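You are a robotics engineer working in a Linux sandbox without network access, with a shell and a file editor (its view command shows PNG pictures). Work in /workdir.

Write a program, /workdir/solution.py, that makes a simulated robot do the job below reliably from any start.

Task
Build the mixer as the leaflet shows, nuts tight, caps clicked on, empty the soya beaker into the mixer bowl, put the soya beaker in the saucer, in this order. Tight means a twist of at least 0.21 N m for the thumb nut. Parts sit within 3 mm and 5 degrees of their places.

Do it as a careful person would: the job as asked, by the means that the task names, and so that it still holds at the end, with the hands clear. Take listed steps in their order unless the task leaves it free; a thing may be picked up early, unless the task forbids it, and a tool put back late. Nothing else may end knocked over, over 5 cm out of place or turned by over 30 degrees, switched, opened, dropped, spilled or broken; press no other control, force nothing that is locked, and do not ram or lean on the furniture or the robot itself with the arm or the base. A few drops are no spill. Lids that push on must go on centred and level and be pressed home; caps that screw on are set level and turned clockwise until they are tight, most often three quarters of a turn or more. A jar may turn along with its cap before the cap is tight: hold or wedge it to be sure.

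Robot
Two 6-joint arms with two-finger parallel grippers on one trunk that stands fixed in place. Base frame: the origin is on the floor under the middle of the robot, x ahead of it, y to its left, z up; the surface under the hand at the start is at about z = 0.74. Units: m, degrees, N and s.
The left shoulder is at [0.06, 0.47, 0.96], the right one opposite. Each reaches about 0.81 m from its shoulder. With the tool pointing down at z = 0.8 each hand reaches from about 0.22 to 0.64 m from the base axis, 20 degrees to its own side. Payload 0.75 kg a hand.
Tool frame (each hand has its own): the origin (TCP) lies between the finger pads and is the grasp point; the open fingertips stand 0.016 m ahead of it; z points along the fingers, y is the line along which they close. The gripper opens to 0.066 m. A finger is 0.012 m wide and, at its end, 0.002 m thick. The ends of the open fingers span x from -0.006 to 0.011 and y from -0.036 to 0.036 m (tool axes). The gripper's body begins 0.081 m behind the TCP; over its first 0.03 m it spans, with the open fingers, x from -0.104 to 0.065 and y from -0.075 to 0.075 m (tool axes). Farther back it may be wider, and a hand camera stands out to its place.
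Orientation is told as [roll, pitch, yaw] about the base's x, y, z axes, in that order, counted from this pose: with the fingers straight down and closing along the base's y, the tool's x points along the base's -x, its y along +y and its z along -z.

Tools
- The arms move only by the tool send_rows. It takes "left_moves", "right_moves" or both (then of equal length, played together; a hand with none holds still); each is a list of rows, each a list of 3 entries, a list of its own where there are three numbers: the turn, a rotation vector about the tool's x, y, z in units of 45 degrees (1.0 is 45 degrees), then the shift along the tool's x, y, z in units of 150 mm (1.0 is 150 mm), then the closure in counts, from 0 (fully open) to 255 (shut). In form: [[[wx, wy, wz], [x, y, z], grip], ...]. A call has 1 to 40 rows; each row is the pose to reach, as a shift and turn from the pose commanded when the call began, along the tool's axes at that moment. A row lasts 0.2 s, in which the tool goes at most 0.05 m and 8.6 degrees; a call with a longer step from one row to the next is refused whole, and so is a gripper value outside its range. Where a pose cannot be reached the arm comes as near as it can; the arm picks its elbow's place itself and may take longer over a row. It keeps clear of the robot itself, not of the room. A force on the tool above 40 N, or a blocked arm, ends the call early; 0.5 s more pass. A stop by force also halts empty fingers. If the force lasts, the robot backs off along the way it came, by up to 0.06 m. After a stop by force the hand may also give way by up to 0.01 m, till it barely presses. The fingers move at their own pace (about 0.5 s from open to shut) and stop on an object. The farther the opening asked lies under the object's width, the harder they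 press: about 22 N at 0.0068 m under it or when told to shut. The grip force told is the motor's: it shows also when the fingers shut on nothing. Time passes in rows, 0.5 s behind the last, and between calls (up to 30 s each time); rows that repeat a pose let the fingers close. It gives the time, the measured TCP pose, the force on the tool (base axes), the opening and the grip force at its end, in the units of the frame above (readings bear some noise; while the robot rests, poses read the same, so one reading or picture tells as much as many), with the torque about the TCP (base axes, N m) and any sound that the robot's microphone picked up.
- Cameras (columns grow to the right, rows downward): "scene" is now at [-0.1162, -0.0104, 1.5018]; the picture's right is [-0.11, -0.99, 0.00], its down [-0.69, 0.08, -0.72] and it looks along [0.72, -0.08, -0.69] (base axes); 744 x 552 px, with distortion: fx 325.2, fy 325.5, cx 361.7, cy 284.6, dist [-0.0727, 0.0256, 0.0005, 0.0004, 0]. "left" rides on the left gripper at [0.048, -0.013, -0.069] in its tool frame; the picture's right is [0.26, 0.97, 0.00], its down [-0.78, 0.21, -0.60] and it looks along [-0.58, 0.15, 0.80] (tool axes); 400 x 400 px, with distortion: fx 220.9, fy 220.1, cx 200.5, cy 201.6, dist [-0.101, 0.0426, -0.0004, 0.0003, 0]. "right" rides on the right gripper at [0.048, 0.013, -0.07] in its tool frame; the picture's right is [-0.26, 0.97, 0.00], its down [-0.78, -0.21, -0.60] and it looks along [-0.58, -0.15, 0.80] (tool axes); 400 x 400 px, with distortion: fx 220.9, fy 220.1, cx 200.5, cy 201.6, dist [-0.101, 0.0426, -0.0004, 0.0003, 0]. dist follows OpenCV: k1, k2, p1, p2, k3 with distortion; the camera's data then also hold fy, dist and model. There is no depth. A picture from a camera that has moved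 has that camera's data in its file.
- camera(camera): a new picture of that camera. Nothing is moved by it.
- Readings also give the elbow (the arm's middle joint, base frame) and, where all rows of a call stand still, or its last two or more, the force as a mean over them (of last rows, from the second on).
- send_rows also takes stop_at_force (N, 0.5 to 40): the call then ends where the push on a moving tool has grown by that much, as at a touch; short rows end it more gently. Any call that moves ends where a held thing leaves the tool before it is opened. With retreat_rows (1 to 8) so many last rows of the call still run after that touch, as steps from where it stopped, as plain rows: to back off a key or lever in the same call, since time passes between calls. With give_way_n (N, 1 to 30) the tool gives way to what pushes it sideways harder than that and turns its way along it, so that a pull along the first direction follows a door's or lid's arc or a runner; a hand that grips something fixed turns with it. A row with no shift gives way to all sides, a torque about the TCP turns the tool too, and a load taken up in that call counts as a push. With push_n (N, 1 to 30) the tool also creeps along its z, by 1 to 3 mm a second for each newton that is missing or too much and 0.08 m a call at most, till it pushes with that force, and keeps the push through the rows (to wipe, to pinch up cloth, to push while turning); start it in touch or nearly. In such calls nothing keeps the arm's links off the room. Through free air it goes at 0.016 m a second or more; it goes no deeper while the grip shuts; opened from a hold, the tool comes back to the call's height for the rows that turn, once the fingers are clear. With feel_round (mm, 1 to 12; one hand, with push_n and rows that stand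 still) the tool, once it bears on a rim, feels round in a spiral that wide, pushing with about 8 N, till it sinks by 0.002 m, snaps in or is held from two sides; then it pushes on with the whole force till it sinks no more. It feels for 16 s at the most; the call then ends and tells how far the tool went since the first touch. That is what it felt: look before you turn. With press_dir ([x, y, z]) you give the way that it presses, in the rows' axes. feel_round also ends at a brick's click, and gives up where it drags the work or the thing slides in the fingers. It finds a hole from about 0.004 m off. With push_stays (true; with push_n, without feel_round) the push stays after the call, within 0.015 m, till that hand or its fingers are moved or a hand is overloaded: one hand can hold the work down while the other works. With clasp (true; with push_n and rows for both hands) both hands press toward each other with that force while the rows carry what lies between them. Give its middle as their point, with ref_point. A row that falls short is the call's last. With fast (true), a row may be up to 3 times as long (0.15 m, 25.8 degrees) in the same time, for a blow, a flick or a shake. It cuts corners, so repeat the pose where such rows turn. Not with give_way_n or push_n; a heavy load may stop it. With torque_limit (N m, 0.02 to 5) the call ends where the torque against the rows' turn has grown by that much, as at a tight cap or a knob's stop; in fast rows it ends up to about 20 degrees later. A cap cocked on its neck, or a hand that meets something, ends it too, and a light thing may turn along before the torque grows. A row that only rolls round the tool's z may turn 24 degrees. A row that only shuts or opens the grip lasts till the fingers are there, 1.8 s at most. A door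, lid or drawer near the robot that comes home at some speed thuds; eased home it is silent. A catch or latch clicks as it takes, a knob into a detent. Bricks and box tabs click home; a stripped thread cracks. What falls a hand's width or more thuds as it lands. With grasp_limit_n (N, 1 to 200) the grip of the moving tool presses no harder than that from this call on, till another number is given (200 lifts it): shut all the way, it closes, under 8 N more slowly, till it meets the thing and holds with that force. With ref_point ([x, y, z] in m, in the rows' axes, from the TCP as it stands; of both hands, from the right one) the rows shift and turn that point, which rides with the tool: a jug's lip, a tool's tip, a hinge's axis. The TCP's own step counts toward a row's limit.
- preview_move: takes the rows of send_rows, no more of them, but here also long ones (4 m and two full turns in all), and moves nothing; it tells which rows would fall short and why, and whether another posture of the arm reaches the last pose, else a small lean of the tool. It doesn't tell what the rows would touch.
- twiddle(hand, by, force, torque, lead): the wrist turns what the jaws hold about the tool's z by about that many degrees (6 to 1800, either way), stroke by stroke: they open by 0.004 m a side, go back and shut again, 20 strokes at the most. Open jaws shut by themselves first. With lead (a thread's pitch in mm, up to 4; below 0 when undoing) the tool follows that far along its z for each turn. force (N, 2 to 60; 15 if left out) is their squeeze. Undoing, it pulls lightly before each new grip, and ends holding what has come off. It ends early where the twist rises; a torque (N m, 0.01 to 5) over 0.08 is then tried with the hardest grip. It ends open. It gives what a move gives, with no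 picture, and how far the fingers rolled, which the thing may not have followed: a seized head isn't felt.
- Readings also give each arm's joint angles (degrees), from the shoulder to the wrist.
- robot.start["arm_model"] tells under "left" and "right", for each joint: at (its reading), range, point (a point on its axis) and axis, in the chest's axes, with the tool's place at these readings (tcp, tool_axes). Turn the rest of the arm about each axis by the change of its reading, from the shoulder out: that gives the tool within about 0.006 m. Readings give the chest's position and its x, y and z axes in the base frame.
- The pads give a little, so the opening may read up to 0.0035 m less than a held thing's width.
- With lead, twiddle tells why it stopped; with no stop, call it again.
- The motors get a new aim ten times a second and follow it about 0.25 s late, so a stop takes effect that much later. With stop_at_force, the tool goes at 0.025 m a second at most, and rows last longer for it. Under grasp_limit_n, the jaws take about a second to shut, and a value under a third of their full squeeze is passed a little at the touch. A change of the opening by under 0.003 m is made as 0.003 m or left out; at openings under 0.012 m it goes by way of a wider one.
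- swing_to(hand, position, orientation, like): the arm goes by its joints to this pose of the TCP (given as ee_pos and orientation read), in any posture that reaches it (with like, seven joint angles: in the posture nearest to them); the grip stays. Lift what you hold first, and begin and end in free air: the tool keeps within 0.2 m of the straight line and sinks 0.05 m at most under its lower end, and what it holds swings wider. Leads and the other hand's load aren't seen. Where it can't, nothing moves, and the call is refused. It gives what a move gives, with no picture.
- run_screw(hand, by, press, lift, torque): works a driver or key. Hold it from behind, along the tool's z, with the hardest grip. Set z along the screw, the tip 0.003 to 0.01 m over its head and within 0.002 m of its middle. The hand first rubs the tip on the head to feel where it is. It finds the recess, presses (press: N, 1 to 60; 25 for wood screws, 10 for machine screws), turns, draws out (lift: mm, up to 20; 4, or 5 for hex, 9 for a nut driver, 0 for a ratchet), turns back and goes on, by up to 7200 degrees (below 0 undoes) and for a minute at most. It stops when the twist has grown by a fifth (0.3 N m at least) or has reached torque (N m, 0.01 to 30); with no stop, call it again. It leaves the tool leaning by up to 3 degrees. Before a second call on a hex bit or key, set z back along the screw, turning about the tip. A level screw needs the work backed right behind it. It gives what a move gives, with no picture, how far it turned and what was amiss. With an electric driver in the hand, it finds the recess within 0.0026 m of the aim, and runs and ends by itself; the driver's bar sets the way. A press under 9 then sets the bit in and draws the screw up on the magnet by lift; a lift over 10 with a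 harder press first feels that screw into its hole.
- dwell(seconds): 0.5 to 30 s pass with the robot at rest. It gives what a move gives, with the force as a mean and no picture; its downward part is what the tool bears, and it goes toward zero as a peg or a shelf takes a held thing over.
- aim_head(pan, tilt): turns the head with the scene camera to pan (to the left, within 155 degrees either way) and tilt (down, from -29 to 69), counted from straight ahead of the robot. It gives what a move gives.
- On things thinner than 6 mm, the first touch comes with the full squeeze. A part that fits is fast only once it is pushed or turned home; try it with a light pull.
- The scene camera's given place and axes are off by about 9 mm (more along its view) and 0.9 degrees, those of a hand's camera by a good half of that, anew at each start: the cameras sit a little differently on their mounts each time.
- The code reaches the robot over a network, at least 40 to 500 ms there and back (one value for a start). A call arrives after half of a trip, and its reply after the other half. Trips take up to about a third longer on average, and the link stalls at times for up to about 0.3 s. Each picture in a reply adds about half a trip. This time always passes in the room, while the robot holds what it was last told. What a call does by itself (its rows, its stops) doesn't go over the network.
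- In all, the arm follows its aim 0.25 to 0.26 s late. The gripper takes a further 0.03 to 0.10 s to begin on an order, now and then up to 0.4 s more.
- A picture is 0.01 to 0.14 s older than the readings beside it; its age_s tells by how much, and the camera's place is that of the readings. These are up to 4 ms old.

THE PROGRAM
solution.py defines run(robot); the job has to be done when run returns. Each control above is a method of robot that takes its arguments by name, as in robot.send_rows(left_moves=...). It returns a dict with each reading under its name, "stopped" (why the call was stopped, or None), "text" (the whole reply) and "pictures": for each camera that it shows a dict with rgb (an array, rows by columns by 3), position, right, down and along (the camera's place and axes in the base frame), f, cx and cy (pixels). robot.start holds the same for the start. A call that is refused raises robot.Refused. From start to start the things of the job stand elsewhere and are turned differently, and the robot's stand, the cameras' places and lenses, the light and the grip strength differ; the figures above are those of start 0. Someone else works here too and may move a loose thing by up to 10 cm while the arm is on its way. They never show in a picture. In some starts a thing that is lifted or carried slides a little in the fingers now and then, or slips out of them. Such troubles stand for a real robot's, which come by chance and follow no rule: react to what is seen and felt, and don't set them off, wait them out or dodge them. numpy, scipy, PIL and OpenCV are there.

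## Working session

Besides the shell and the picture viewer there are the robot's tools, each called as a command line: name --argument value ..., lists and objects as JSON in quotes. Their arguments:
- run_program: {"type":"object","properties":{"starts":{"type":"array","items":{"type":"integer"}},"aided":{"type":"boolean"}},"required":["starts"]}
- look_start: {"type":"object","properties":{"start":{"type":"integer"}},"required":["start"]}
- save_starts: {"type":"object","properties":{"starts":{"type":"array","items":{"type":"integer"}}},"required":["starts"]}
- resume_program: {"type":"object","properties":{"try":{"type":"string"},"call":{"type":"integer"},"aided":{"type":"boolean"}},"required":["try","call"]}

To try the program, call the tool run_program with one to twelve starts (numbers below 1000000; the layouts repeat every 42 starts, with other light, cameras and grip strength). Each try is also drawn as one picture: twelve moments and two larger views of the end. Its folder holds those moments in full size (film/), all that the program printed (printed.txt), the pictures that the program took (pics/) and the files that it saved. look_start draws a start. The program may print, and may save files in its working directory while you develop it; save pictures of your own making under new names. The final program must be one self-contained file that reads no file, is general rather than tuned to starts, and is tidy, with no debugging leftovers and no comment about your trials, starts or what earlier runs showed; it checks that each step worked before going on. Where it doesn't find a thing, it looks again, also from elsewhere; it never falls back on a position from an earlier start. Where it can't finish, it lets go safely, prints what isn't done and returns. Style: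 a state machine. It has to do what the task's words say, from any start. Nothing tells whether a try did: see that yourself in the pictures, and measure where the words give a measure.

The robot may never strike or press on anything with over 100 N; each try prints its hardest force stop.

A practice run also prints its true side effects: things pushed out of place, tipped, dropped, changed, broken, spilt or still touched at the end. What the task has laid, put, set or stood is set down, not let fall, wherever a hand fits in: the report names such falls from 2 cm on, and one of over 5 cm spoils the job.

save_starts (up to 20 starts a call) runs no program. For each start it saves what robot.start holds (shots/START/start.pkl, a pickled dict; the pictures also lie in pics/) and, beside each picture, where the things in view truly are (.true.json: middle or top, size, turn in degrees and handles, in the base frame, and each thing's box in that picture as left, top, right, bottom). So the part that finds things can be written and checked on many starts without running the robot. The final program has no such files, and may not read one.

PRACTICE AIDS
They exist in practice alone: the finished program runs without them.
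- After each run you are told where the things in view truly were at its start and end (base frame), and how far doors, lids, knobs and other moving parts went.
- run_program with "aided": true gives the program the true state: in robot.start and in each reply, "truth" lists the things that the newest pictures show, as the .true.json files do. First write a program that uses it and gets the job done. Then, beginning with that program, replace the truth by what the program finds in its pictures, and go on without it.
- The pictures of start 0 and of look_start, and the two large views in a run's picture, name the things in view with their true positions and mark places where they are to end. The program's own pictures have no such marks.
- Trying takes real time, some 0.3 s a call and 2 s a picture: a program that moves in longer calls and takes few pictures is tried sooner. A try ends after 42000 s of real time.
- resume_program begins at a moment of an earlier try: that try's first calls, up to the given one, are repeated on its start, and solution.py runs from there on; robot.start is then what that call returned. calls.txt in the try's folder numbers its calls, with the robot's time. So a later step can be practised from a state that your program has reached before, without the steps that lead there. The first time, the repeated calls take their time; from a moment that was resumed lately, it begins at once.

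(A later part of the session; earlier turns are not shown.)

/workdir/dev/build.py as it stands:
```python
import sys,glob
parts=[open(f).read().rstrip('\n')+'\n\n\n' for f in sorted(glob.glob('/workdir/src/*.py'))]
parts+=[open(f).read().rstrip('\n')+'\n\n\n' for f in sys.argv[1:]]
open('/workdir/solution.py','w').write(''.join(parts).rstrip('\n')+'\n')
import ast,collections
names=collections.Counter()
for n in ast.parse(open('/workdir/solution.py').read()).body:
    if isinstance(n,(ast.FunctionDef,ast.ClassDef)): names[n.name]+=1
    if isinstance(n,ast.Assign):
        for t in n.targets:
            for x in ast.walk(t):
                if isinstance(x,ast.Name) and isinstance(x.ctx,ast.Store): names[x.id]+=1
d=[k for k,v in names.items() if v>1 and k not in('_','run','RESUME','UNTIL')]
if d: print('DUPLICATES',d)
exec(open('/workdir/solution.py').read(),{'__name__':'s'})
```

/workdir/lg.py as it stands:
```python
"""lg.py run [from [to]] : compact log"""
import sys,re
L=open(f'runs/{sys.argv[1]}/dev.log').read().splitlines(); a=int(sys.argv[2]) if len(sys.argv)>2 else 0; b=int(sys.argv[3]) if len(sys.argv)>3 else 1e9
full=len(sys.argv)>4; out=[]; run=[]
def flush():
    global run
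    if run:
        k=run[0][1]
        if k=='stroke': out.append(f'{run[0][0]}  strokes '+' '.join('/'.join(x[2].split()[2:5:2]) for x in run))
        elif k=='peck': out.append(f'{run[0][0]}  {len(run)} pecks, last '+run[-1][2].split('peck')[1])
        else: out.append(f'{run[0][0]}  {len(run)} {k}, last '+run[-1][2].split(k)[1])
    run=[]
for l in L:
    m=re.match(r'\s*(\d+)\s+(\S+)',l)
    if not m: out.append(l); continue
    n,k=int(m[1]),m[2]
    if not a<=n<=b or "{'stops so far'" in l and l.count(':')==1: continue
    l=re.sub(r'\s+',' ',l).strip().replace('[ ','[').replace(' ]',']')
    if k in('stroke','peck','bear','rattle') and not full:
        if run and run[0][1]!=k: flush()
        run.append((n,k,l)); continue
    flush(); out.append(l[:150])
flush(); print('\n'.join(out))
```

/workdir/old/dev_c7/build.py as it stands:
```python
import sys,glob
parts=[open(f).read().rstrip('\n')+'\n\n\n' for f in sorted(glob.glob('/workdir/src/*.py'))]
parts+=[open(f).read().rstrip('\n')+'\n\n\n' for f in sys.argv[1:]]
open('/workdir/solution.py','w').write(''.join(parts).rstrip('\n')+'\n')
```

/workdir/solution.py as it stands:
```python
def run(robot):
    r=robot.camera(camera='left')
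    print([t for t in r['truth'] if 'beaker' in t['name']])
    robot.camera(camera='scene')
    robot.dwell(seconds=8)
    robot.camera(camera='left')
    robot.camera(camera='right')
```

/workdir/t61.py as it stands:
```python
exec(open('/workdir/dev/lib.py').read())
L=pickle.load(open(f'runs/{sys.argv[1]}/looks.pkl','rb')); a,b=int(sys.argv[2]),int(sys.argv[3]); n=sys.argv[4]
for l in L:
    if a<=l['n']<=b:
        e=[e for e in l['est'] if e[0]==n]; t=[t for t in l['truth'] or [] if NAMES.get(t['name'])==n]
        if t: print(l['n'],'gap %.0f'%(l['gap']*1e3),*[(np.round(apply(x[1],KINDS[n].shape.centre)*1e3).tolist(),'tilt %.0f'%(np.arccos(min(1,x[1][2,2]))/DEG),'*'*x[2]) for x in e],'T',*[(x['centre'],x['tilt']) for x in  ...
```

```bash
cd /workdir && cat dryall.sh && python dev/build.py dev/aid.py && wc -l solution.py && (time F=0 ./dryall.sh 3 5) 2>&1 | tail -30
```

```text
#!/bin/bash
# dryall.sh starts... -> /tmp/dry/N.txt
mkdir -p /tmp/dry; cd /workdir; printf '%s\n' "$@" | xargs -P2 -I{} sh -c 'V=1 timeout 900 python dev/dry.py {} > /tmp/dry/{}.txt 2>&1'
for s in "$@"; do tail -1 /tmp/dry/$s.txt | cut -c1-${W:-300}; done
3465 solution.py
3 OK t61 mem 175 rows 5533 [ 413 -126  137] pulls 4 moves 5 
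5 OK t50 mem 166 rows 5520 [ 415 -119  -46] pulls 4 moves 4 ['beaker:l4.7>(393,161)']

real	1m2.213s
user	1m49.408s
sys	0m3.066s
```

run_program --starts '[174,181,182,183,185,186]' --aided true

```text
start 174: the program ran to its end; ended at 1941 s after 889 calls; force stops 0; side effects: none; picture: runs/083_start174/film.png
truly, at the start (base frame, m): mixer stand middle [0.54, -0.123, 0.808], turned -90.0 degrees; mixer bowl middle [0.541, 0.286, 0.776], turned -179.0 degrees; mixer paddle middle [0.667, -0.368, 0.807], turned -40.0 degrees; mixer bridge middle [0.389, -0.084, 0.745], turned -95.0 degrees; long sleeve middle [0.349, -0.343, 0.795], turned -85.0 degrees; long sleeve middle [0.354, -0.403, 0.795], turned -85.0 degrees; shaft bush middle [0.311, -0.509, 0.758], turned -84.0 degrees; mixer crank middle [0.595, -0.545, 0.757], turned -143.0 degrees; thumb nut middle [0.506, -0.503, 0.747], turned 177.0 degrees; thumb nut middle [0.535, -0.403, 0.747], turned 53.0 degrees; shaft cap middle [0.456, -0.479, 0.748], turned 163.0 degrees; crank cap middle [0.282, -0.141, 0.751], turned -70.0 degrees; soya beaker middle [0.49, 0.11, 0.783], turned -61.0 degrees; saucer top [0.378, 0.274, 0.744], turned -98.0 degrees; saucer middle [0.378, 0.274, 0.746], turned -98.0 degrees; peg board middle [0.328, -0.42, 0.753], turned -85.0 degrees
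truly, at the end (base frame, m): mixer stand middle [0.426, -0.158, 0.808], turned -63.0 degrees; mixer bowl middle [0.425, -0.159, 0.79], turned -156.0 degrees; mixer paddle middle [0.425, -0.159, 0.825], turned -67.0 degrees; mixer bridge middle [0.426, -0.158, 0.854], turned -63.0 degrees; long sleeve middle [0.482, -0.27, 0.801], turned -85.0 degrees; long sleeve middle [0.369, -0.047, 0.801], turned -40.0 degrees; shaft bush middle [0.426, -0.158, 0.859], turned -25.0 degrees; mixer crank middle [0.439, -0.19, 0.885], turned -66.0 degrees; thumb nut middle [0.369, -0.047, 0.866], turned -145.0 degrees; thumb nut middle [0.483, -0.269, 0.866], turned 41.0 degrees; shaft cap middle [0.425, -0.159, 0.889], turned -160.0 degrees; crank cap middle [0.453, -0.223, 0.898], turned 98.0 degrees; soya beaker middle [0.381, 0.274, 0.787], turned -53.0 degrees; saucer top [0.378, 0.274, 0.744], turned -98.0 degrees; peg board middle [0.324, -0.422, 0.753], turned -85.0 degrees; saucer middle [0.378, 0.274, 0.746], turned -98.0 degrees
The job is done.

start 181: the program ran to its end; ended at 1846 s after 924 calls; force stops 0; side effects: none; picture: runs/083_start181/film.png
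truly, at the start (base frame, m): mixer stand middle [0.528, -0.06, 0.808], turned 117.0 degrees; mixer bowl middle [0.544, 0.272, 0.776], turned -177.0 degrees; mixer paddle middle [0.504, -0.38, 0.807], turned 98.0 degrees; mixer bridge middle [0.32, -0.094, 0.745], turned -89.0 degrees; long sleeve middle [0.376, -0.353, 0.795], turned -88.0 degrees; long sleeve middle [0.378, -0.413, 0.795], turned -88.0 degrees; shaft bush middle [0.663, -0.312, 0.75], turned -52.0 degrees; mixer crank middle [0.55, -0.586, 0.757], turned -62.0 degrees; thumb nut middle [0.454, -0.607, 0.747], turned 57.0 degrees; thumb nut middle [0.373, -0.529, 0.755], turned -98.0 degrees; shaft cap middle [0.512, -0.48, 0.748], turned -157.0 degrees; crank cap middle [0.303, -0.276, 0.751], turned -150.0 degrees; soya beaker middle [0.334, 0.149, 0.783], turned 166.0 degrees; saucer top [0.338, 0.257, 0.744], turned -177.0 degrees; saucer middle [0.338, 0.257, 0.746], turned -177.0 degrees; peg board middle [0.351, -0.429, 0.753], turned -88.0 degrees
truly, at the end (base frame, m): mixer stand middle [0.415, -0.128, 0.808], turned 140.0 degrees; mixer bowl middle [0.415, -0.127, 0.79], turned 75.0 degrees; mixer paddle middle [0.415, -0.128, 0.825], turned 139.0 degrees; mixer bridge middle [0.415, -0.128, 0.854], turned -40.0 degrees; long sleeve middle [0.511, -0.208, 0.801], turned -79.0 degrees; long sleeve middle [0.318, -0.049, 0.801], turned -38.0 degrees; shaft bush middle [0.416, -0.128, 0.859], turned -20.0 degrees; mixer crank middle [0.441, -0.151, 0.885], turned -42.0 degrees; thumb nut middle [0.511, -0.208, 0.866], turned 36.0 degrees; thumb nut middle [0.319, -0.049, 0.866], turned -89.0 degrees; shaft cap middle [0.416, -0.128, 0.89], turned -109.0 degrees; crank cap middle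 [0.468, -0.175, 0.898], turned -107.0 degrees; soya beaker middle [0.34, 0.257, 0.787], turned -173.0 degrees; saucer top [0.338, 0.257, 0.744], turned -177.0 degrees; peg board middle [0.35, -0.429, 0.753], turned -88.0 degrees; saucer middle [0.338, 0.257, 0.746], turned -177.0 degrees
The job is done.

start 182: the program ran to its end; ended at 2482 s after 1368 calls; force stops 0; side effects: none; picture: runs/083_start182/film.png
truly, at the start (base frame, m): mixer stand middle [0.536, -0.026, 0.808], turned 110.0 degrees; mixer bowl middle [0.577, 0.279, 0.776], turned -56.0 degrees; mixer paddle middle [0.542, -0.303, 0.807], turned 142.0 degrees; mixer bridge middle [0.314, -0.103, 0.745], turned -88.0 degrees; long sleeve middle [0.388, -0.335, 0.795], turned -90.0 degrees; long sleeve middle [0.388, -0.395, 0.795], turned -90.0 degrees; shaft bush middle [0.542, -0.598, 0.75], turned 163.0 degrees; mixer crank middle [0.375, -0.607, 0.757], turned -123.0 degrees; thumb nut middle [0.49, -0.457, 0.747], turned 175.0 degrees; thumb nut middle [0.526, -0.524, 0.747], turned 136.0 degrees; shaft cap middle [0.275, -0.288, 0.748], turned -53.0 degrees; crank cap middle [0.419, -0.255, 0.751], turned 25.0 degrees; soya beaker middle [0.309, 0.097, 0.783], turned -101.0 degrees; saucer top [0.371, 0.229, 0.744], turned -124.0 degrees; saucer middle [0.371, 0.229, 0.746], turned -124.0 degrees; peg board middle [0.36, -0.41, 0.753], turned -90.0 degrees
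truly, at the end (base frame, m): mixer stand middle [0.414, -0.11, 0.808], turned 129.0 degrees; mixer bowl middle [0.415, -0.109, 0.79], turned -87.0 degrees; mixer paddle middle [0.415, -0.11, 0.825], turned 125.0 degrees; mixer bridge middle [0.414, -0.11, 0.854], turned -51.0 degrees; long sleeve middle [0.492, -0.207, 0.801], turned -76.0 degrees; long sleeve middle [0.336, -0.013, 0.801], turned -34.0 degrees; shaft bush middle [0.415, -0.11, 0.859], turned -141.0 degrees; mixer crank middle [0.434, -0.139, 0.885], turned -56.0 degrees; thumb nut middle [0.336, -0.013, 0.866], turned -163.0 degrees; thumb nut middle [0.493, -0.207, 0.866], turned 149.0 degrees; shaft cap middle [0.416, -0.111, 0.89], turned -40.0 degrees; crank cap middle [0.454, -0.169, 0.898], turned 95.0 degrees; soya beaker middle [0.373, 0.23, 0.787], turned -77.0 degrees; saucer top [0.371, 0.229, 0.744], turned -124.0 degrees; peg board middle [0.36, -0.41, 0.753], turned -90.0 degrees; saucer middle [0.371, 0.229, 0.746], turned -124.0 degrees
The job is done.

start 183: the program ran to its end; ended at 2462 s after 1243 calls; force stops 0; side effects: none; picture: runs/083_start183/film.png
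truly, at the start (base frame, m): mixer stand middle [0.522, -0.069, 0.808], turned 74.0 degrees; mixer bowl middle [0.505, 0.252, 0.776], turned -116.0 degrees; mixer paddle middle [0.485, -0.3, 0.807], turned -90.0 degrees; mixer bridge middle [0.243, -0.051, 0.745], turned -85.0 degrees; long sleeve middle [0.324, -0.296, 0.795], turned -89.0 degrees; long sleeve middle [0.325, -0.356, 0.795], turned -89.0 degrees; shaft bush middle [0.41, -0.559, 0.75], turned -7.0 degrees; mixer crank middle [0.656, -0.297, 0.757], turned 171.0 degrees; thumb nut middle [0.303, -0.054, 0.747], turned 178.0 degrees; thumb nut middle [0.313, -0.173, 0.747], turned -67.0 degrees; shaft cap middle [0.448, -0.412, 0.748], turned -145.0 degrees; crank cap middle [0.37, -0.112, 0.751], turned 139.0 degrees; soya beaker middle [0.321, 0.164, 0.783], turned 38.0 degrees; saucer top [0.289, 0.295, 0.744], turned -96.0 degrees; saucer middle [0.289, 0.295, 0.746], turned -96.0 degrees; peg board middle [0.298, -0.371, 0.753], turned -89.0 degrees
truly, at the end (base frame, m): mixer stand middle [0.395, -0.088, 0.808], turned 137.0 degrees; mixer bowl middle [0.394, -0.089, 0.79], turned -127.0 degrees; mixer paddle middle [0.395, -0.089, 0.825], turned -133.0 degrees; mixer bridge middle [0.395, -0.088, 0.854], turned 136.0 degrees; long sleeve middle [0.486, -0.174, 0.801], turned -83.0 degrees; long sleeve middle [0.304, -0.002, 0.801], turned -38.0 degrees; shaft bush middle [0.395, -0.088, 0.859], turned 55.0 degrees; mixer crank middle [0.37, -0.065, 0.885], turned 137.0 degrees; thumb nut middle [0.304, -0.002, 0.866], turned 155.0 degrees; thumb nut middle [0.486, -0.173, 0.866], turned -129.0 degrees; shaft cap middle [0.395, -0.089, 0.889], turned -100.0 degrees; crank cap middle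 [0.344, -0.041, 0.898], turned -29.0 degrees; soya beaker middle [0.29, 0.296, 0.787], turned 48.0 degrees; saucer top [0.289, 0.295, 0.744], turned -96.0 degrees; peg board middle [0.297, -0.373, 0.753], turned -89.0 degrees; saucer middle [0.289, 0.295, 0.746], turned -96.0 degrees
The job is done.

start 185: the program ran to its end; ended at 2354 s after 1007 calls; force stops 0; side effects: none; picture: runs/083_start185/film.png
truly, at the start (base frame, m): mixer stand middle [0.477, -0.072, 0.808], turned -77.0 degrees; mixer bowl middle [0.516, 0.336, 0.776], turned -34.0 degrees; mixer paddle middle [0.491, -0.327, 0.807], turned 85.0 degrees; mixer bridge middle [0.265, -0.058, 0.745], turned -86.0 degrees; long sleeve middle [0.326, -0.271, 0.795], turned -95.0 degrees; long sleeve middle [0.321, -0.331, 0.795], turned -95.0 degrees; shaft bush middle [0.316, -0.434, 0.758], turned 51.0 degrees; mixer crank middle [0.465, -0.489, 0.757], turned 126.0 degrees; thumb nut middle [0.326, -0.004, 0.747], turned 35.0 degrees; thumb nut middle [0.336, -0.094, 0.747], turned 136.0 degrees; shaft cap middle [0.386, -0.425, 0.748], turned -15.0 degrees; crank cap middle [0.552, -0.531, 0.751], turned -84.0 degrees; soya beaker middle [0.283, 0.185, 0.783], turned -90.0 degrees; saucer top [0.284, 0.292, 0.744], turned 169.0 degrees; saucer middle [0.284, 0.292, 0.746], turned 169.0 degrees; peg board middle [0.292, -0.343, 0.753], turned -95.0 degrees
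truly, at the end (base frame, m): mixer stand middle [0.415, -0.116, 0.808], turned -46.0 degrees; mixer bowl middle [0.413, -0.116, 0.79], turned -154.0 degrees; mixer paddle middle [0.414, -0.117, 0.825], turned 136.0 degrees; mixer bridge middle [0.415, -0.115, 0.854], turned -46.0 degrees; long sleeve middle [0.501, -0.206, 0.801], turned -98.0 degrees; long sleeve middle [0.327, -0.027, 0.801], turned -53.0 degrees; mixer crank middle [0.389, -0.093, 0.885], turned 136.0 degrees; thumb nut middle [0.501, -0.206, 0.866], turned -45.0 degrees; thumb nut middle [0.328, -0.026, 0.866], turned 109.0 degrees; shaft cap middle [0.414, -0.116, 0.889], turned 29.0 degrees; crank cap middle [0.363, -0.068, 0.898], turned -28.0 degrees; soya beaker middle [0.286, 0.292, 0.787], turned -72.0 degrees; saucer top [0.284, 0.292, 0.744], turned 169.0 degrees; peg board middle [0.29, -0.344, 0.753], turned -95.0 degrees; saucer middle [0.284, 0.292, 0.746], turned 169.0 degrees
The job is done.

start 186: the program ran to its end; ended at 2140 s after 995 calls; force stops 0; side effects: none; picture: runs/083_start186/film.png
truly, at the start (base frame, m): mixer stand middle [0.542, -0.066, 0.808], turned -51.0 degrees; mixer bowl middle [0.533, 0.327, 0.776], turned 42.0 degrees; mixer paddle middle [0.587, -0.386, 0.807], turned -87.0 degrees; mixer bridge middle [0.329, -0.102, 0.745], turned -93.0 degrees; long sleeve middle [0.349, -0.318, 0.795], turned -81.0 degrees; long sleeve middle [0.359, -0.378, 0.795], turned -81.0 degrees; shaft bush middle [0.295, -0.141, 0.75], turned -4.0 degrees; mixer crank middle [0.476, -0.292, 0.757], turned -76.0 degrees; thumb nut middle [0.292, -0.04, 0.747], turned 165.0 degrees; thumb nut middle [0.309, -0.462, 0.755], turned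 104.0 degrees; shaft cap middle [0.352, -0.47, 0.756], turned 41.0 degrees; crank cap middle [0.359, -0.195, 0.751], turned -116.0 degrees; soya beaker middle [0.296, 0.1, 0.783], turned -124.0 degrees; saucer top [0.318, 0.237, 0.744], turned -93.0 degrees; saucer middle [0.318, 0.237, 0.746], turned -93.0 degrees; peg board middle [0.334, -0.397, 0.753], turned -81.0 degrees
truly, at the end (base frame, m): mixer stand middle [0.429, -0.17, 0.808], turned -68.0 degrees; mixer bowl middle [0.428, -0.17, 0.79], turned -53.0 degrees; mixer paddle middle [0.428, -0.171, 0.825], turned -72.0 degrees; mixer bridge middle [0.428, -0.17, 0.854], turned -68.0 degrees; long sleeve middle [0.475, -0.286, 0.801], turned -80.0 degrees; long sleeve middle [0.382, -0.054, 0.801], turned -61.0 degrees; shaft bush middle [0.428, -0.171, 0.859], turned 49.0 degrees; mixer crank middle [0.439, -0.204, 0.885], turned -71.0 degrees; thumb nut middle [0.476, -0.286, 0.866], turned 17.0 degrees; thumb nut middle [0.383, -0.054, 0.866], turned 72.0 degrees; shaft cap middle [0.428, -0.172, 0.89], turned 89.0 degrees; crank cap middle [0.451, -0.238, 0.898], turned 167.0 degrees; soya beaker middle [0.319, 0.236, 0.787], turned -84.0 degrees; saucer top [0.318, 0.237, 0.744], turned -93.0 degrees; peg board middle [0.334, -0.397, 0.753], turned -81.0 degrees; saucer middle [0.318, 0.237, 0.746], turned -93.0 degrees
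The job is done.
```

```bash
cd /workdir; grep "SETBACK\|setbacks\|!!\|Error\|hardest" runs/083_start*/dev.log | cut -c1-250; cat runs/083_start174/printed.txt | tail -3
```

```text
runs/083_start174/dev.log:  889 stand [ 419.4 -158.3  117. ] t 1941 setbacks 0 mem 392
runs/083_start181/dev.log:  924 stand [ 415.7 -125.9  140.9] t 1846 setbacks 0 mem 308
runs/083_start182/dev.log:  386 SETBACK the bridge is not home check_seat
runs/083_start182/dev.log:  406 SETBACK the bridge is not home check_seat
runs/083_start182/dev.log:  429 SETBACK the bridge is not home check_seat
runs/083_start182/dev.log:  452 SETBACK the bridge is not home check_seat
runs/083_start182/dev.log:  474 SETBACK the bridge is not home check_seat
runs/083_start182/dev.log:  495 SETBACK the bridge is not home check_seat
runs/083_start182/dev.log:  852 SETBACK the nut did not get tight tighten_nut
runs/083_start182/dev.log: 1368 stand [ 413.1 -105.9  129.6] t 2482 setbacks 7 mem 326
runs/083_start183/dev.log:  144 SETBACK the nut is not where it was seen walk_stand/stage_some/stage_any/stage/pick_up/take_hold/reach_for/confirm
runs/083_start183/dev.log:  190    !! row 4 (left hand): the held thing left the tool; the commanded pose is now the 
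runs/083_start183/dev.log:  601 SETBACK the bridge does not find its way in fit
runs/083_start183/dev.log:  952    !! row 1 (right hand): the held thing left the tool; the commanded pose is now the
runs/083_start183/dev.log:  962    !! row 2 (right hand): the held thing left the tool; the commanded pose is now the
runs/083_start183/dev.log: 1243 stand [397.4 -88.4 136.6] t 2462 setbacks 2 mem 321
runs/083_start185/dev.log:  715    !! row 1 (right hand): the held thing left the tool; the commanded pose is now the
runs/083_start185/dev.log: 1007 stand [ 414.8 -116.5  133.8] t 2353 setbacks 0 mem 319
runs/083_start186/dev.log:  995 stand [ 424.5 -168.7  112. ] t 2140 setbacks 0 mem 316
The job is done.
```

```bash
cd /workdir && python lg.py 083_start182 340 520 | cut -c1-220 | head -150
```

```text
340 look stand:None 0.00
344 look stand:None 0.00
348  1 pecks, last  off [0. 0.] rim 28.0 yaw -0.0 at [-0.3 -0.4 25.6]
350 look stand:None 0.00
352  2 pecks, last  off [1.4 0.] rim 26.0 yaw 0.0 at [-0.8 0.1 26.3]
357 look stand:None 0.00
361  2 pecks, last  off [0.7 1.2] rim 26.3 yaw 0.4 at [1. 0. 17.]
375  1 rattle, last  10.0 [2. -7.2 6.7]
382 look bridge:False 0.19
382 let go at [2.1 -7.4 -0.] seen False [0. 0. 0.]
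382 == check_seat (fit the bridge) t 753
385 look bridge:False 0.33
386 SETBACK the bridge is not home check_seat
386 == recover (fit the bridge) t 759
389 == fetch (fit the bridge) t 764
397 == fit (fit the bridge) t 779
402 let go at [-0.4 -7.3 -0.7] seen True [-1.1 -8. 0.1]
402 == check_seat (fit the bridge) t 785
406 SETBACK the bridge is not home check_seat
406 == recover (fit the bridge) t 794
409 == fetch (fit the bridge) t 798
420 == fit (fit the bridge) t 818
425 let go at [-0.9 -7.6 -0.4] seen True [-1.1 -8.2 0.2]
425 == check_seat (fit the bridge) t 824
429 SETBACK the bridge is not home check_seat
429 == recover (fit the bridge) t 831
432 == fetch (fit the bridge) t 836
443 == fit (fit the bridge) t 855
448 let go at [-0.5 -7.4 -0.3] seen True [-1.4 -8.7 0.2]
448 == check_seat (fit the bridge) t 862
452 SETBACK the bridge is not home check_seat
452 == recover (fit the bridge) t 869
455 == fetch (fit the bridge) t 874
465 == fit (fit the bridge) t 891
470 look bridge:False 0.20
470 let go at [-1.2 -9.8 -0.4] seen False [0. 0. 0.]
470 == check_seat (fit the bridge) t 898
473 look bridge:False 0.68
474 SETBACK the bridge is not home check_seat
474 == recover (fit the bridge) t 905
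477 == fetch (fit the bridge) t 910
486 == fit (fit the bridge) t 927
491 let go at [-0.9 -8.7 -6.] seen True [-1. -4.7 2.3]
491 == check_seat (fit the bridge) t 933
495 SETBACK the bridge is not home check_seat
495 == recover (fit the bridge) t 940
498 == fetch (fit the bridge) t 945
504 look paddle:False 0.43
508 == fit (fit the bridge) t 963
511 look stand:None 0.00
515 look stand:None 0.00
517 look stand:None 0.00
519 look stand:None 0.00
```

```bash
cd /workdir && cat src/z_job.py
```

```text
# ---------------------------------------------------------------------------
# The job, as a state machine
# ---------------------------------------------------------------------------

# The leaflet's steps: the part, its parent, and in mm its x and z on that and its Seat's three heights.
LEAFLET = [
    ("bowl", "stand", 0, 14, 6, 6, 1.5),
    ("paddle", "bowl", 0, 4, 16, 16, 1.5),
    ("sleeve", "stand", POST_X, 14, 123, 123, 1.5),
    ("sleeve", "stand", -POST_X, 14, 123, 123, 1.5),
    ("bridge", "stand", 0, 109, 28, 44, 1.5),
    ("bush", "bridge", 0, 0, 42, 42, 1.5),
    ("nut", "stand", POST_X, 119, 18, 18, 9),
    ("nut", "stand", -POST_X, 119, 18, 18, 9),
    ("crank", "paddle", 0, 111, 22, 22, 3.5),
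    ("crank cap", "crank", CRANK_PIN_X, 12, 22, 22, 9),
    ("shaft cap", "paddle", 0, 122, 11, 11, 7),
]
SURVEY = {"left": [(0.34, 0.28), (0.58, 0.28), (0.52, 0.04), (0.34, 0.06)],
          "right": [(0.34, -0.52), (0.6, -0.5), (0.62, -0.27), (0.58, -0.05), (0.34, -0.04), (0.36, -0.27)]}
MOST_SETBACKS = 14
MOST_SEARCHES = 4
CHECKS = 3


class Step:
    """One part to fit, and how far that has got."""

    def __init__(self, world, name, parent, x, z, *heights):
        self.name, self.presses = name, 0
        self.seat = Seat(world[parent], pose(p=(x * MM, 0, z * MM)), *np.array(heights) * MM)
        self.undo()

    @property
    def miss(self):
        return (self.thing.local - self.seat.local)[:3, 3]

    def undo(self):
        self.thing, self.checks, self.seated, self.done = None, 0, False, False

    def confirm(self, shift, tilt):
        """The part sits in its seat, with so many millimetres and degrees of play."""
        self.thing.home = self.seat.local[:3, 3]
        self.seated, self.done = True, self.seat.proud < 5 * MM
        lift = self.seat.proud if self.done else np.inf
        self.thing.play = np.array([shift * MM, shift * MM, lift, tilt * DEG, tilt * DEG, np.inf])

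    def guide_by(self, other, drop):
        """From now on the part is kept in line by that of another step, so far above it."""
        self.thing.attach(other.thing)
        self.seat = self.seat._replace(parent=other.thing, local=pose(p=-UP * drop))
        self.confirm(0.4, 0.2)


class Job:
    """Each state is a method that returns the next one."""

    def __init__(self, robot):
        self.robot, self.world = robot, World()
        self.hands = self.left, self.right = [Hand(robot, self.world, side) for side in ("left", "right")]
        self.left.other, self.right.other = self.right, self.left
        self.stand, self.beaker, self.saucer = (self.world[name] for name in ("stand", "beaker", "saucer"))
        self.steps = [Step(self.world, *entry) for entry in LEAFLET]
        self.building_place, self.plan, self.doubts = None, None, []
        self.gathered = self.stand_placed = self.room_made = False
        self.poured = self.emptied = self.beaker_placed = self.inspected = False
        self.setbacks, self.searches, self.stagings, self.pourings = Counter(), Counter(), Counter(), Counter()
        self.surveys = 0

    def run(self):
        state = self.wake
        while state:
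            try:
                state = state()
            except (Setback, ValueError, self.robot.Refused) as setback:
                print("Setback:", setback)
                self.setbacks[self.left_to_do()[:1]] += 1
                state = self.recover if self.setbacks[self.left_to_do()[:1]] < MOST_SETBACKS else self.give_up

    # What is known

    @property
    def step(self):
        return next((step for step in self.steps if not step.done), None)

    @property
    def lost(self):
        return [thing for thing in self.world.things if thing.loose and (not thing.known or thing.missed > 1)
                and self.searches[thing] < MOST_SEARCHES]

    def left_to_do(self):
        return tuple(["fit the " + step.name for step in self.steps if not step.done] +
                     ["empty the beaker"] * (not self.emptied) + ["put the beaker in the saucer"] * (not self.beaker_placed))

    def nearest_hand(self, point):
        return self.left if point[1] > 0.04 else self.right

    def over_mixer(self, thing):
        return plate_distances(place_of(self.stand.pose), thing.middle[None, :2])[0] == 0

    def destination(self, thing):
        """Where a thing is to go once the stand is at the building place."""
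        step = next((step for step in self.steps if step.name == thing.name and not step.thing), None)
        if thing is self.stand:
            return self.building_place
        if thing is self.beaker:
            return raised(self.saucer.pose, SAUCER_FLOOR)
        return self.destination(step.seat.parent) @ step.seat.local if step else thing.pose

    def targets(self, step):
        """The poses that will do for a step's part. The crank is to lie along the bridge."""
        seated = step.seat.parent.pose @ step.seat.local
        if step.name != "crank":
            return KINDS[step.name].alike(seated)
        return [T for T in KINDS["paddle"].alike(seated) if abs(T[:3, 0] @ self.stand.pose[:3, 0]) > 0.7]

    # States

    def wake(self):
        for hand in self.hands:
            hand.wake()
        return self.survey

    def choose(self):
        step = self.step
        if self.lost:
            return self.seek
        if not all(thing.known for thing in self.world.things if thing.name not in ("board", "leaflet")
                   if thing.name in (step and step.name, "stand") or not step):
            return self.give_up
        if not self.gathered:
            return self.gather
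        if not self.stand_placed:
            return self.walk_stand
        if not self.room_made:
            return self.make_room
        if step and step.checks:
            return self.check_seat
        if step:
            return self.fetch if not step.seated else self.tighten_nut if step.name == "nut" else self.press_cap
        if not self.emptied:
            return self.check_beaker if self.poured else self.empty_beaker
        return self.place_beaker if not self.beaker_placed else self.inspect if not self.inspected else self.finish

    def survey(self):
        """Looks over the whole table, from other places each time, and finds what isn't known."""
        views, shift = [], rot_z(2.4 * self.surveys)[:, 0] * 0.05 * bool(self.surveys)
        self.surveys += 1
        for hand in sorted(self.hands, key=lambda hand: hand.parked):
            for xy in SURVEY[hand.side]:
                with contextlib.suppress(NoViewpoint):
                    views.append(hand.peer(np.r_[xy, TABLE_Z] + shift, 0.36, unit(6 * shift - UP), high=True))
        for thing in self.lost:
            if thing.name == "bowl" and self.surveys == 1:
                measure_table(self.world, views)
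            self.searches[thing] = 0 if find(thing, views, most=4 + 4 * self.surveys) else self.searches[thing] + 1
        return self.choose

    def seek(self):
        """Looks for a lost thing round about where it was; after that, everywhere."""
        thing = self.lost[0]
        if self.searches[thing] == (0 if self.over_mixer(thing) else 2) and self.found_on_mixer(thing):
            return self.choose
        if self.searches[thing]:
            return self.survey
        self.searches[thing], thing.known, views = 1, False, []
        point = np.r_[thing.middle[:2], TABLE_Z]
        for offset in ((0, 0, 0), (-0.05, 0.06, 0), (-0.05, -0.06, 0)):
            with contextlib.suppress(NoViewpoint):
                views.append(self.nearest_hand(point).peer(point + offset, 0.32, high=True))
        if views and find(thing, views, 0.65):
            self.searches[thing] = 0
        return self.choose

    def gather(self):
        """Drags in the parts that lie where neither hand can take them."""
        self.world.blocked = []
        for thing in self.world.standing():
            if thing.kind.pinches and remoteness(self.hands, thing.middle) > 0.02:
                self.examine(thing)
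                if not plan_carry(self.hands, thing, thing.pose, [thing.pose], LIFT, rough=True):
                    if self.drag_in(thing):
                        return self.choose
                    if thing.middle[0] > 0.5 and self.stagings[self.stand] < 8:
                        self.world.blocked.append(thing)
        self.gathered = True
        return self.choose

    def walk_stand(self):
        """Clears the stand's way and swings it on by one pull, till it stands well for the work."""
        self.building_place = self.stand.pose
        self.world.reserved = [(MIXER, self.building_place)]
        self.stagings[self.stand] += 1
        tried = set()
        for _, swings, in_the_way in plan_walks(self.hands, self.stand):
            if not swings or self.stagings[self.stand] > 30:
                self.stand_placed, self.world.blocked = not self.world.blocked, []
                self.gathered = not self.stand_placed
                return self.choose
            attempt = *swings[0][:3], *in_the_way
            pulling = attempt not in tried and plan_pull(self.hands, self.stand, swings[0], *in_the_way)
            tried.add(attempt)
            if pulling:
                break
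        else:
            raise Setback("the stand can't be drawn nearer")
        self.building_place = pose_at(swings[-1].places[-1])
        self.world.reserved = [(MIXER, self.building_place)]
        cramped = [] if in_the_way or self.world.blocked else [thing for thing in self.cramped() if self.stagings[thing] < 3]
        self.world.reserved += [(self.stand.shape, pose_at(place)) for swing in swings for place in swing.places[::2]]
        if in_the_way:
            self.stage_any(in_the_way)
        elif not self.stage_some(cramped):
            hand, grasp = pulling
            self.gathered = not self.world.blocked
            pull(hand, self.stand, swings[0], grasp)
            hand.look(self.stand)
            hand.peer(self.stand.middle, 0.3, wanted=[self.stand])
        return self.choose

    def make_room(self):
        """Moves away the parts that the finished mixer would put out of reach."""
        self.room_made = not self.stage_some([thing for thing in self.cramped() if self.stagings[thing] < 5])
        return self.choose

    def fetch(self):
        """Picks up the next part, or first moves it to where that is easier."""
        step, plans = self.step, []
        things = [step.thing] if step.thing else [thing for thing in self.world.all(step.name) if thing.loose]
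        thing = min(things, key=lambda thing: (self.stagings[thing], norm(thing.middle - self.right.shoulder)))
        self.examine(thing)
        targets, rise = self.targets(step), step.seat.rise + 0.02
        plan = plan_carry(self.hands, thing, thing.pose, targets, rise)
        if thing.loose and (not plan or plan.cost > 6 and self.stagings[thing] < 2):
            staging = plan_staging(self.hands, thing, self.right, targets, rise)
            if staging and (not plan or staging.cost + 2.5 < plan.cost):
                self.stage(thing, staging)
                return self.choose
        if not plan:
            if not thing.loose:
                raise NoWay("the %s can't be taken off the mixer" % thing.name)
            if not self.drag_in(thing):
                self.clear_round(thing)
            return self.choose
        self.plan, step.checks = plan, CHECKS * (not thing.loose)
        (pick_up if thing.loose else take_hold)(thing, plan)
        step.undo()
        return self.fit

    def fit(self):
        """Brings the held part down to its seat and lets it go there."""
        step, hand = self.step, self.plan.hand
        fitting = Fitting(hand, step.seat, self.plan)
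        self.left.clicked = self.right.clicked = False
        if not fitting.engaged:
            fitting.approach()
            if not fitting.find_way_in():
                raise Setback("the %s does not find its way in" % step.name)
        fitting.work_down()
        if step.name == "crank":
            fitting.turn_along(self.stand)
        step.thing, step.checks = hand.held, CHECKS
        fitting.let_go()
        return self.check_seat

    def check_seat(self):
        """Makes sure by eye that the part sits where it belongs."""
        step = self.step
        step.checks -= 1
        if not self.shows(step.thing, 25 * (CHECKS - 1 - step.checks)):
            if not step.checks:
                step.thing.lose()
                step.undo()
            raise Setback("the %s does not show in its place" % step.name)
        step.checks = 0
        if not -8 * MM < step.miss[2] < step.seat.proud + 1.5 * MM or norm(step.miss[:2]) > 4 * MM:
            raise Setback("the %s is not home" % step.name)
        step.confirm(2 if step.name == "bowl" else 1.2, 10 if step.name == "crank" else 1.2)
        if step.name == "bush":
            next(other for other in self.steps if other.name == "paddle").guide_by(step, 91 * MM)
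        return self.choose

    def tighten_nut(self):
        step = self.step
        step.seated = step.done = Tightening(self.right, step.thing, step.seat).run()
        if not step.done:
            raise Setback("the nut did not get tight")
        return self.choose

    def press_cap(self):
        step = self.step
        step.checks = CHECKS
        shows = press(self.right, step.thing)
        step.checks = 0
        step.presses += 1
        self.world["crank"].loosen(variances([0, 0, 1], [4, 4, 0]))
        step.done = any(hand.clicked for hand in self.hands) or step.presses > 2 and bool(shows) and step.miss[2] < MM
        if not step.done:
            step.seated = step.presses % 3 > 0
            raise Setback("the %s did not click" % step.name)
        return self.choose

    def empty_beaker(self):
        """Pours with the hand that has tried least often, if need be after a handover by way of the table."""
        beaker, options = self.beaker, []
        for hand in (self.right, self.left):
            targets, extra = pouring_starts(hand, beaker, self.stand)
            if targets:
                plan = plan_carry([hand], beaker, beaker.pose, targets, 0.0, extra)
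                options.append(((self.pourings[hand], plan.cost if plan else HOPELESS), hand, plan, targets, extra))
        if not options:
            raise NoWay("neither hand can pour into the bowl")
        _, hand, plan, targets, extra = min(options, key=first)
        if not plan:
            staging = plan_staging(self.hands, beaker, hand, targets, 0.0, extra)
            self.pourings[hand] += not staging or self.stagings[beaker] > 4
            self.stage(beaker, staging)
            return self.choose
        origin, support = beaker.pose, self.saucer if self.beaker_placed else None
        tool_axes = (origin @ plan.grasp.held)[:3, :3]
        pick_up(beaker, plan)
        self.pourings[hand] += 1
        self.beaker_placed = False
        pour(hand, self.stand)
        self.poured = True
        set_down(hand, origin, tool_axes, support)
        beaker.failed.append(tool_axes)  # beans that are wedged come out when it is tipped another way
        return self.check_beaker

    def check_beaker(self):
        """Looks into the beaker from above."""
        beaker = self.beaker
        view = self.nearest_hand(beaker.middle).peer(apply(beaker.pose, UP * LIP[2]), 0.17, wanted=[beaker])
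        if beaker.missed:
            raise Setback("the beaker is not where it was set down")
        self.poured = self.emptied = not shows_beans(view, beaker)
        if not self.emptied:
            raise Setback("there are still beans in the beaker")
        return self.choose

    def place_beaker(self):
        """Stands the beaker in the middle of the saucer."""
        beaker, saucer, hand = self.beaker, self.saucer, self.left
        targets = beaker.kind.alike(raised(saucer.pose, SAUCER_FLOOR))
        plan = plan_carry([hand], beaker, beaker.pose, targets, LIFT)
        if not plan:
            self.stage(beaker, plan_staging(self.hands, beaker, hand, targets, LIFT))
            return self.choose
        pick_up(beaker, plan)
        set_down(hand, plan.target, (plan.target @ plan.grasp.held)[:3, :3], saucer)
        hand.peer(beaker.middle, 0.2, wanted=[beaker, saucer])
        if beaker.missed or saucer.missed or norm((beaker.pose - saucer.pose)[:2, 3]) > 0.01:
            raise Setback("the beaker does not stand in the saucer")
        self.beaker_placed = True
        return self.check_beaker

    def inspect(self):
        """A last look at the whole mixer."""
        self.inspected = True
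        for step in self.steps:
            if step.name != "bush" and not self.shows(step.thing) or norm(step.miss) > 3 * MM:
                self.doubts.append("the %s may not sit as it should" % step.name)
        return self.choose

    def recover(self):
        """Gets the hands free and empty again."""
        for hand in self.hands:
            if not hand.parked:
                hand.relax()
                if hand.held:
                    self.unload(hand)
                else:
                    hand.set_grip(max(hand.gap, 0.02), 2)
                    hand.withdraw()
        return self.choose

    def give_up(self):
        for hand in self.hands:
            with contextlib.suppress(Setback, self.robot.Refused):
                if hand.held:
                    self.unload(hand)
        return self.finish()

    def finish(self):
        for hand in self.hands:
            with contextlib.suppress(Setback, self.robot.Refused):
                hand.park()
        print("Not done: " + ", ".join(self.left_to_do()) if self.left_to_do() else "The job is done.")
        for doubt in self.doubts:
            print("In doubt:", doubt)

    # Actions that several states share

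    def examine(self, thing):
        """Looks from close by at a thing that may have toppled, from above and toward one of its ends;
        once more if its ends turn out to be elsewhere."""
        plain = not thing.kind.topples or not thing.loose or thing.name == "sleeve" and thing.pose[2, 2] > 0.9
        for _ in range(2):
            if plain or thing.examined:
                break
            hand = self.nearest_hand(thing.middle)
            outward = unit((thing.middle - hand.shoulder) * [1, 1, 0])
            axis = thing.pose[:3, 2] * np.sign(thing.pose[:3, 2] @ outward) if abs(thing.pose[2, 2]) < 0.5 else outward
            thing.known = False
            views = [hand.peer(thing.middle, 0.135 + thing.shape.radius, sight) for sight in (-UP, unit(axis - UP))]
            if not make_out(thing, views):
                raise Setback("the %s is not where it was seen" % thing.name)

    def shows(self, thing, side=0):
        """Looks at a part on the mixer from up to three sides. True as soon as it shows."""
        hand = self.nearest_hand(thing.middle)
        outward = unit((thing.middle - hand.shoulder) * [1, 1, 0])
        for turn in (side, side + 50, side - 50):
            with contextlib.suppress(NoViewpoint):
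                hand.peer(thing.middle, 0.14 + thing.shape.radius, unit(rot_z(turn * DEG) @ outward - 0.8 * UP))
                if hand.look(thing.parent, thing) or hand.seen[thing]:
                    return True
        return False

    def found_on_mixer(self, thing):
        """Looks whether a lost part that was being fitted has stayed on the mixer."""
        step, thing.known = self.step, False
        if step and step.name == thing.name and not step.thing and self.stand_placed:
            point = apply(step.seat.parent.pose @ step.seat.local, thing.shape.centre)
            outward = unit((point - self.right.shoulder) * [1, 1, 0])
            with contextlib.suppress(NoViewpoint):
                views = [self.right.peer(point, 0.15 + thing.shape.radius, unit(rot_z(turn) @ outward - 1.2 * UP))
                         for turn in (-40 * DEG, 40 * DEG)]
                if find_caught(thing, step.seat, views):
                    self.searches[thing], step.thing, step.checks = 0, thing, CHECKS
        return thing.known

    def cramped(self):
        """The parts that could not be taken once the mixer stands at the building place."""
        for thing in self.world.standing():
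            near = plate_distances(place_of(self.building_place), thing.middle[None, :2])[0] < 0.16 + thing.shape.radius
            if near and thing.kind.pinches and thing.name not in ("bowl", "paddle"):
                self.examine(thing)
                plan = plan_carry(self.hands, thing, thing.pose, [thing.pose], LIFT, rough=True, foresee=True)
                if not plan or plan.opening - plan.grasp.pinch.width < 7 * MM:
                    yield thing

    def stage_some(self, things):
        """Like stage_any, but tells whether it worked."""
        with contextlib.suppress(NoWay):
            return bool(things) and not self.stage_any(things)

    def stage(self, thing, plan):
        self.stagings[thing] += 1
        if not plan or self.stagings[thing] > 8:
            raise NoWay("there is no handier place for the %s" % thing.name)
        pick_up(thing, plan)
        set_down(plan.hand, plan.target, (plan.target @ plan.grasp.held)[:3, :3])

    def stage_any(self, things):
        """Moves the first of the things that can be taken to a handier place."""
        for thing in things:
            self.examine(thing)
            finisher = self.left if thing.name in ("bowl", "beaker") else self.right
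            targets = thing.kind.alike(self.destination(thing))
            plan = plan_staging(self.hands, thing, finisher, targets, LIFT)
            if plan and plan.hand is not finisher and plan.cost > HOPELESS - 5 and not self.stand_placed:
                self.world.reserved = []  # the other hand will take it on before the stand comes
                plan = plan_staging(self.hands, thing, finisher, targets, LIFT)
            thing.stubborn += 1 if plan else 3
            if plan:
                self.stage(thing, plan)
            if plan or self.drag_in(thing):
                return
        raise NoWay("the %s can't be moved" % things[0].name)

    def drag_in(self, thing):
        """Drags a remote thing to where it is easier to take, if that can be done."""
        plan = thing.loose and not thing.kind.vessel and self.stagings[thing] < 8 and plan_drag(self.hands, thing)
        if plan:
            self.stagings[thing] += 1
            drag(thing, plan)
        return bool(plan)

    def clear_round(self, thing):
        """Moves a neighbour away from a thing that the fingers can't get at."""
        back = inv(thing.pose)
        gaps = {other: thing.shape.distance(apply(back @ other.pose, other.shape.cloud), 0.15)
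                for other in self.world.standing(thing) if other.loose and other.kind.pinches}
        near = sorted((other for other in gaps if gaps[other] < 0.15), key=lambda other: gaps[other] + 0.03 * self.stagings[other])
        if not near:
            raise NoWay("the %s can't be taken" % thing.name)
        self.world.reserved.append((ELBOW_ROOM, pose_at(np.r_[thing.middle[:2], 0])))
        self.stage_any(near)

    def unload(self, hand):
        """Lifts what a hand holds clear of the mixer and sets it on the table."""
        thing = hand.held
        hand.lift(max(TABLE_Z + 0.16 - thing.pose[2, 3], 0.01) if self.over_mixer(thing) else 0.02)
        hand.check()
        hand.look(thing)
        put_aside(hand)
        thing.examined = False


def run(robot):
    Job(robot).run()
```

```bash
cd /workdir && python t61.py 083_start182 325 410 "mixer bridge" | cut -c1-200 | awk 'NR%3==0' | head -40; python t61.py 083_start182 325 410 "mixer stand" | cut -c1-200 | awk 'NR%6==0' | head -20; S=4 python tr.py 083_start182 340 410 "mixer bridge:mixer stand" | cut -c1-200
```

```text
Traceback (most recent call last):
  File "/workdir/tr.py", line 11, in <module>
    n,ref=(arg.replace('_',' ').split(':')+['stand'])[:2]; R=[e for e in l['est'] if e[0]==ref][0][1]; rm=apply(R,KINDS[ref].shape.centre); tr=tru(l,ref,rm)
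                                                             ~~~~~~~~~~~~~~~~~~~~~~~~~~~~~~~~~~^^^
IndexError: list index out of range
```

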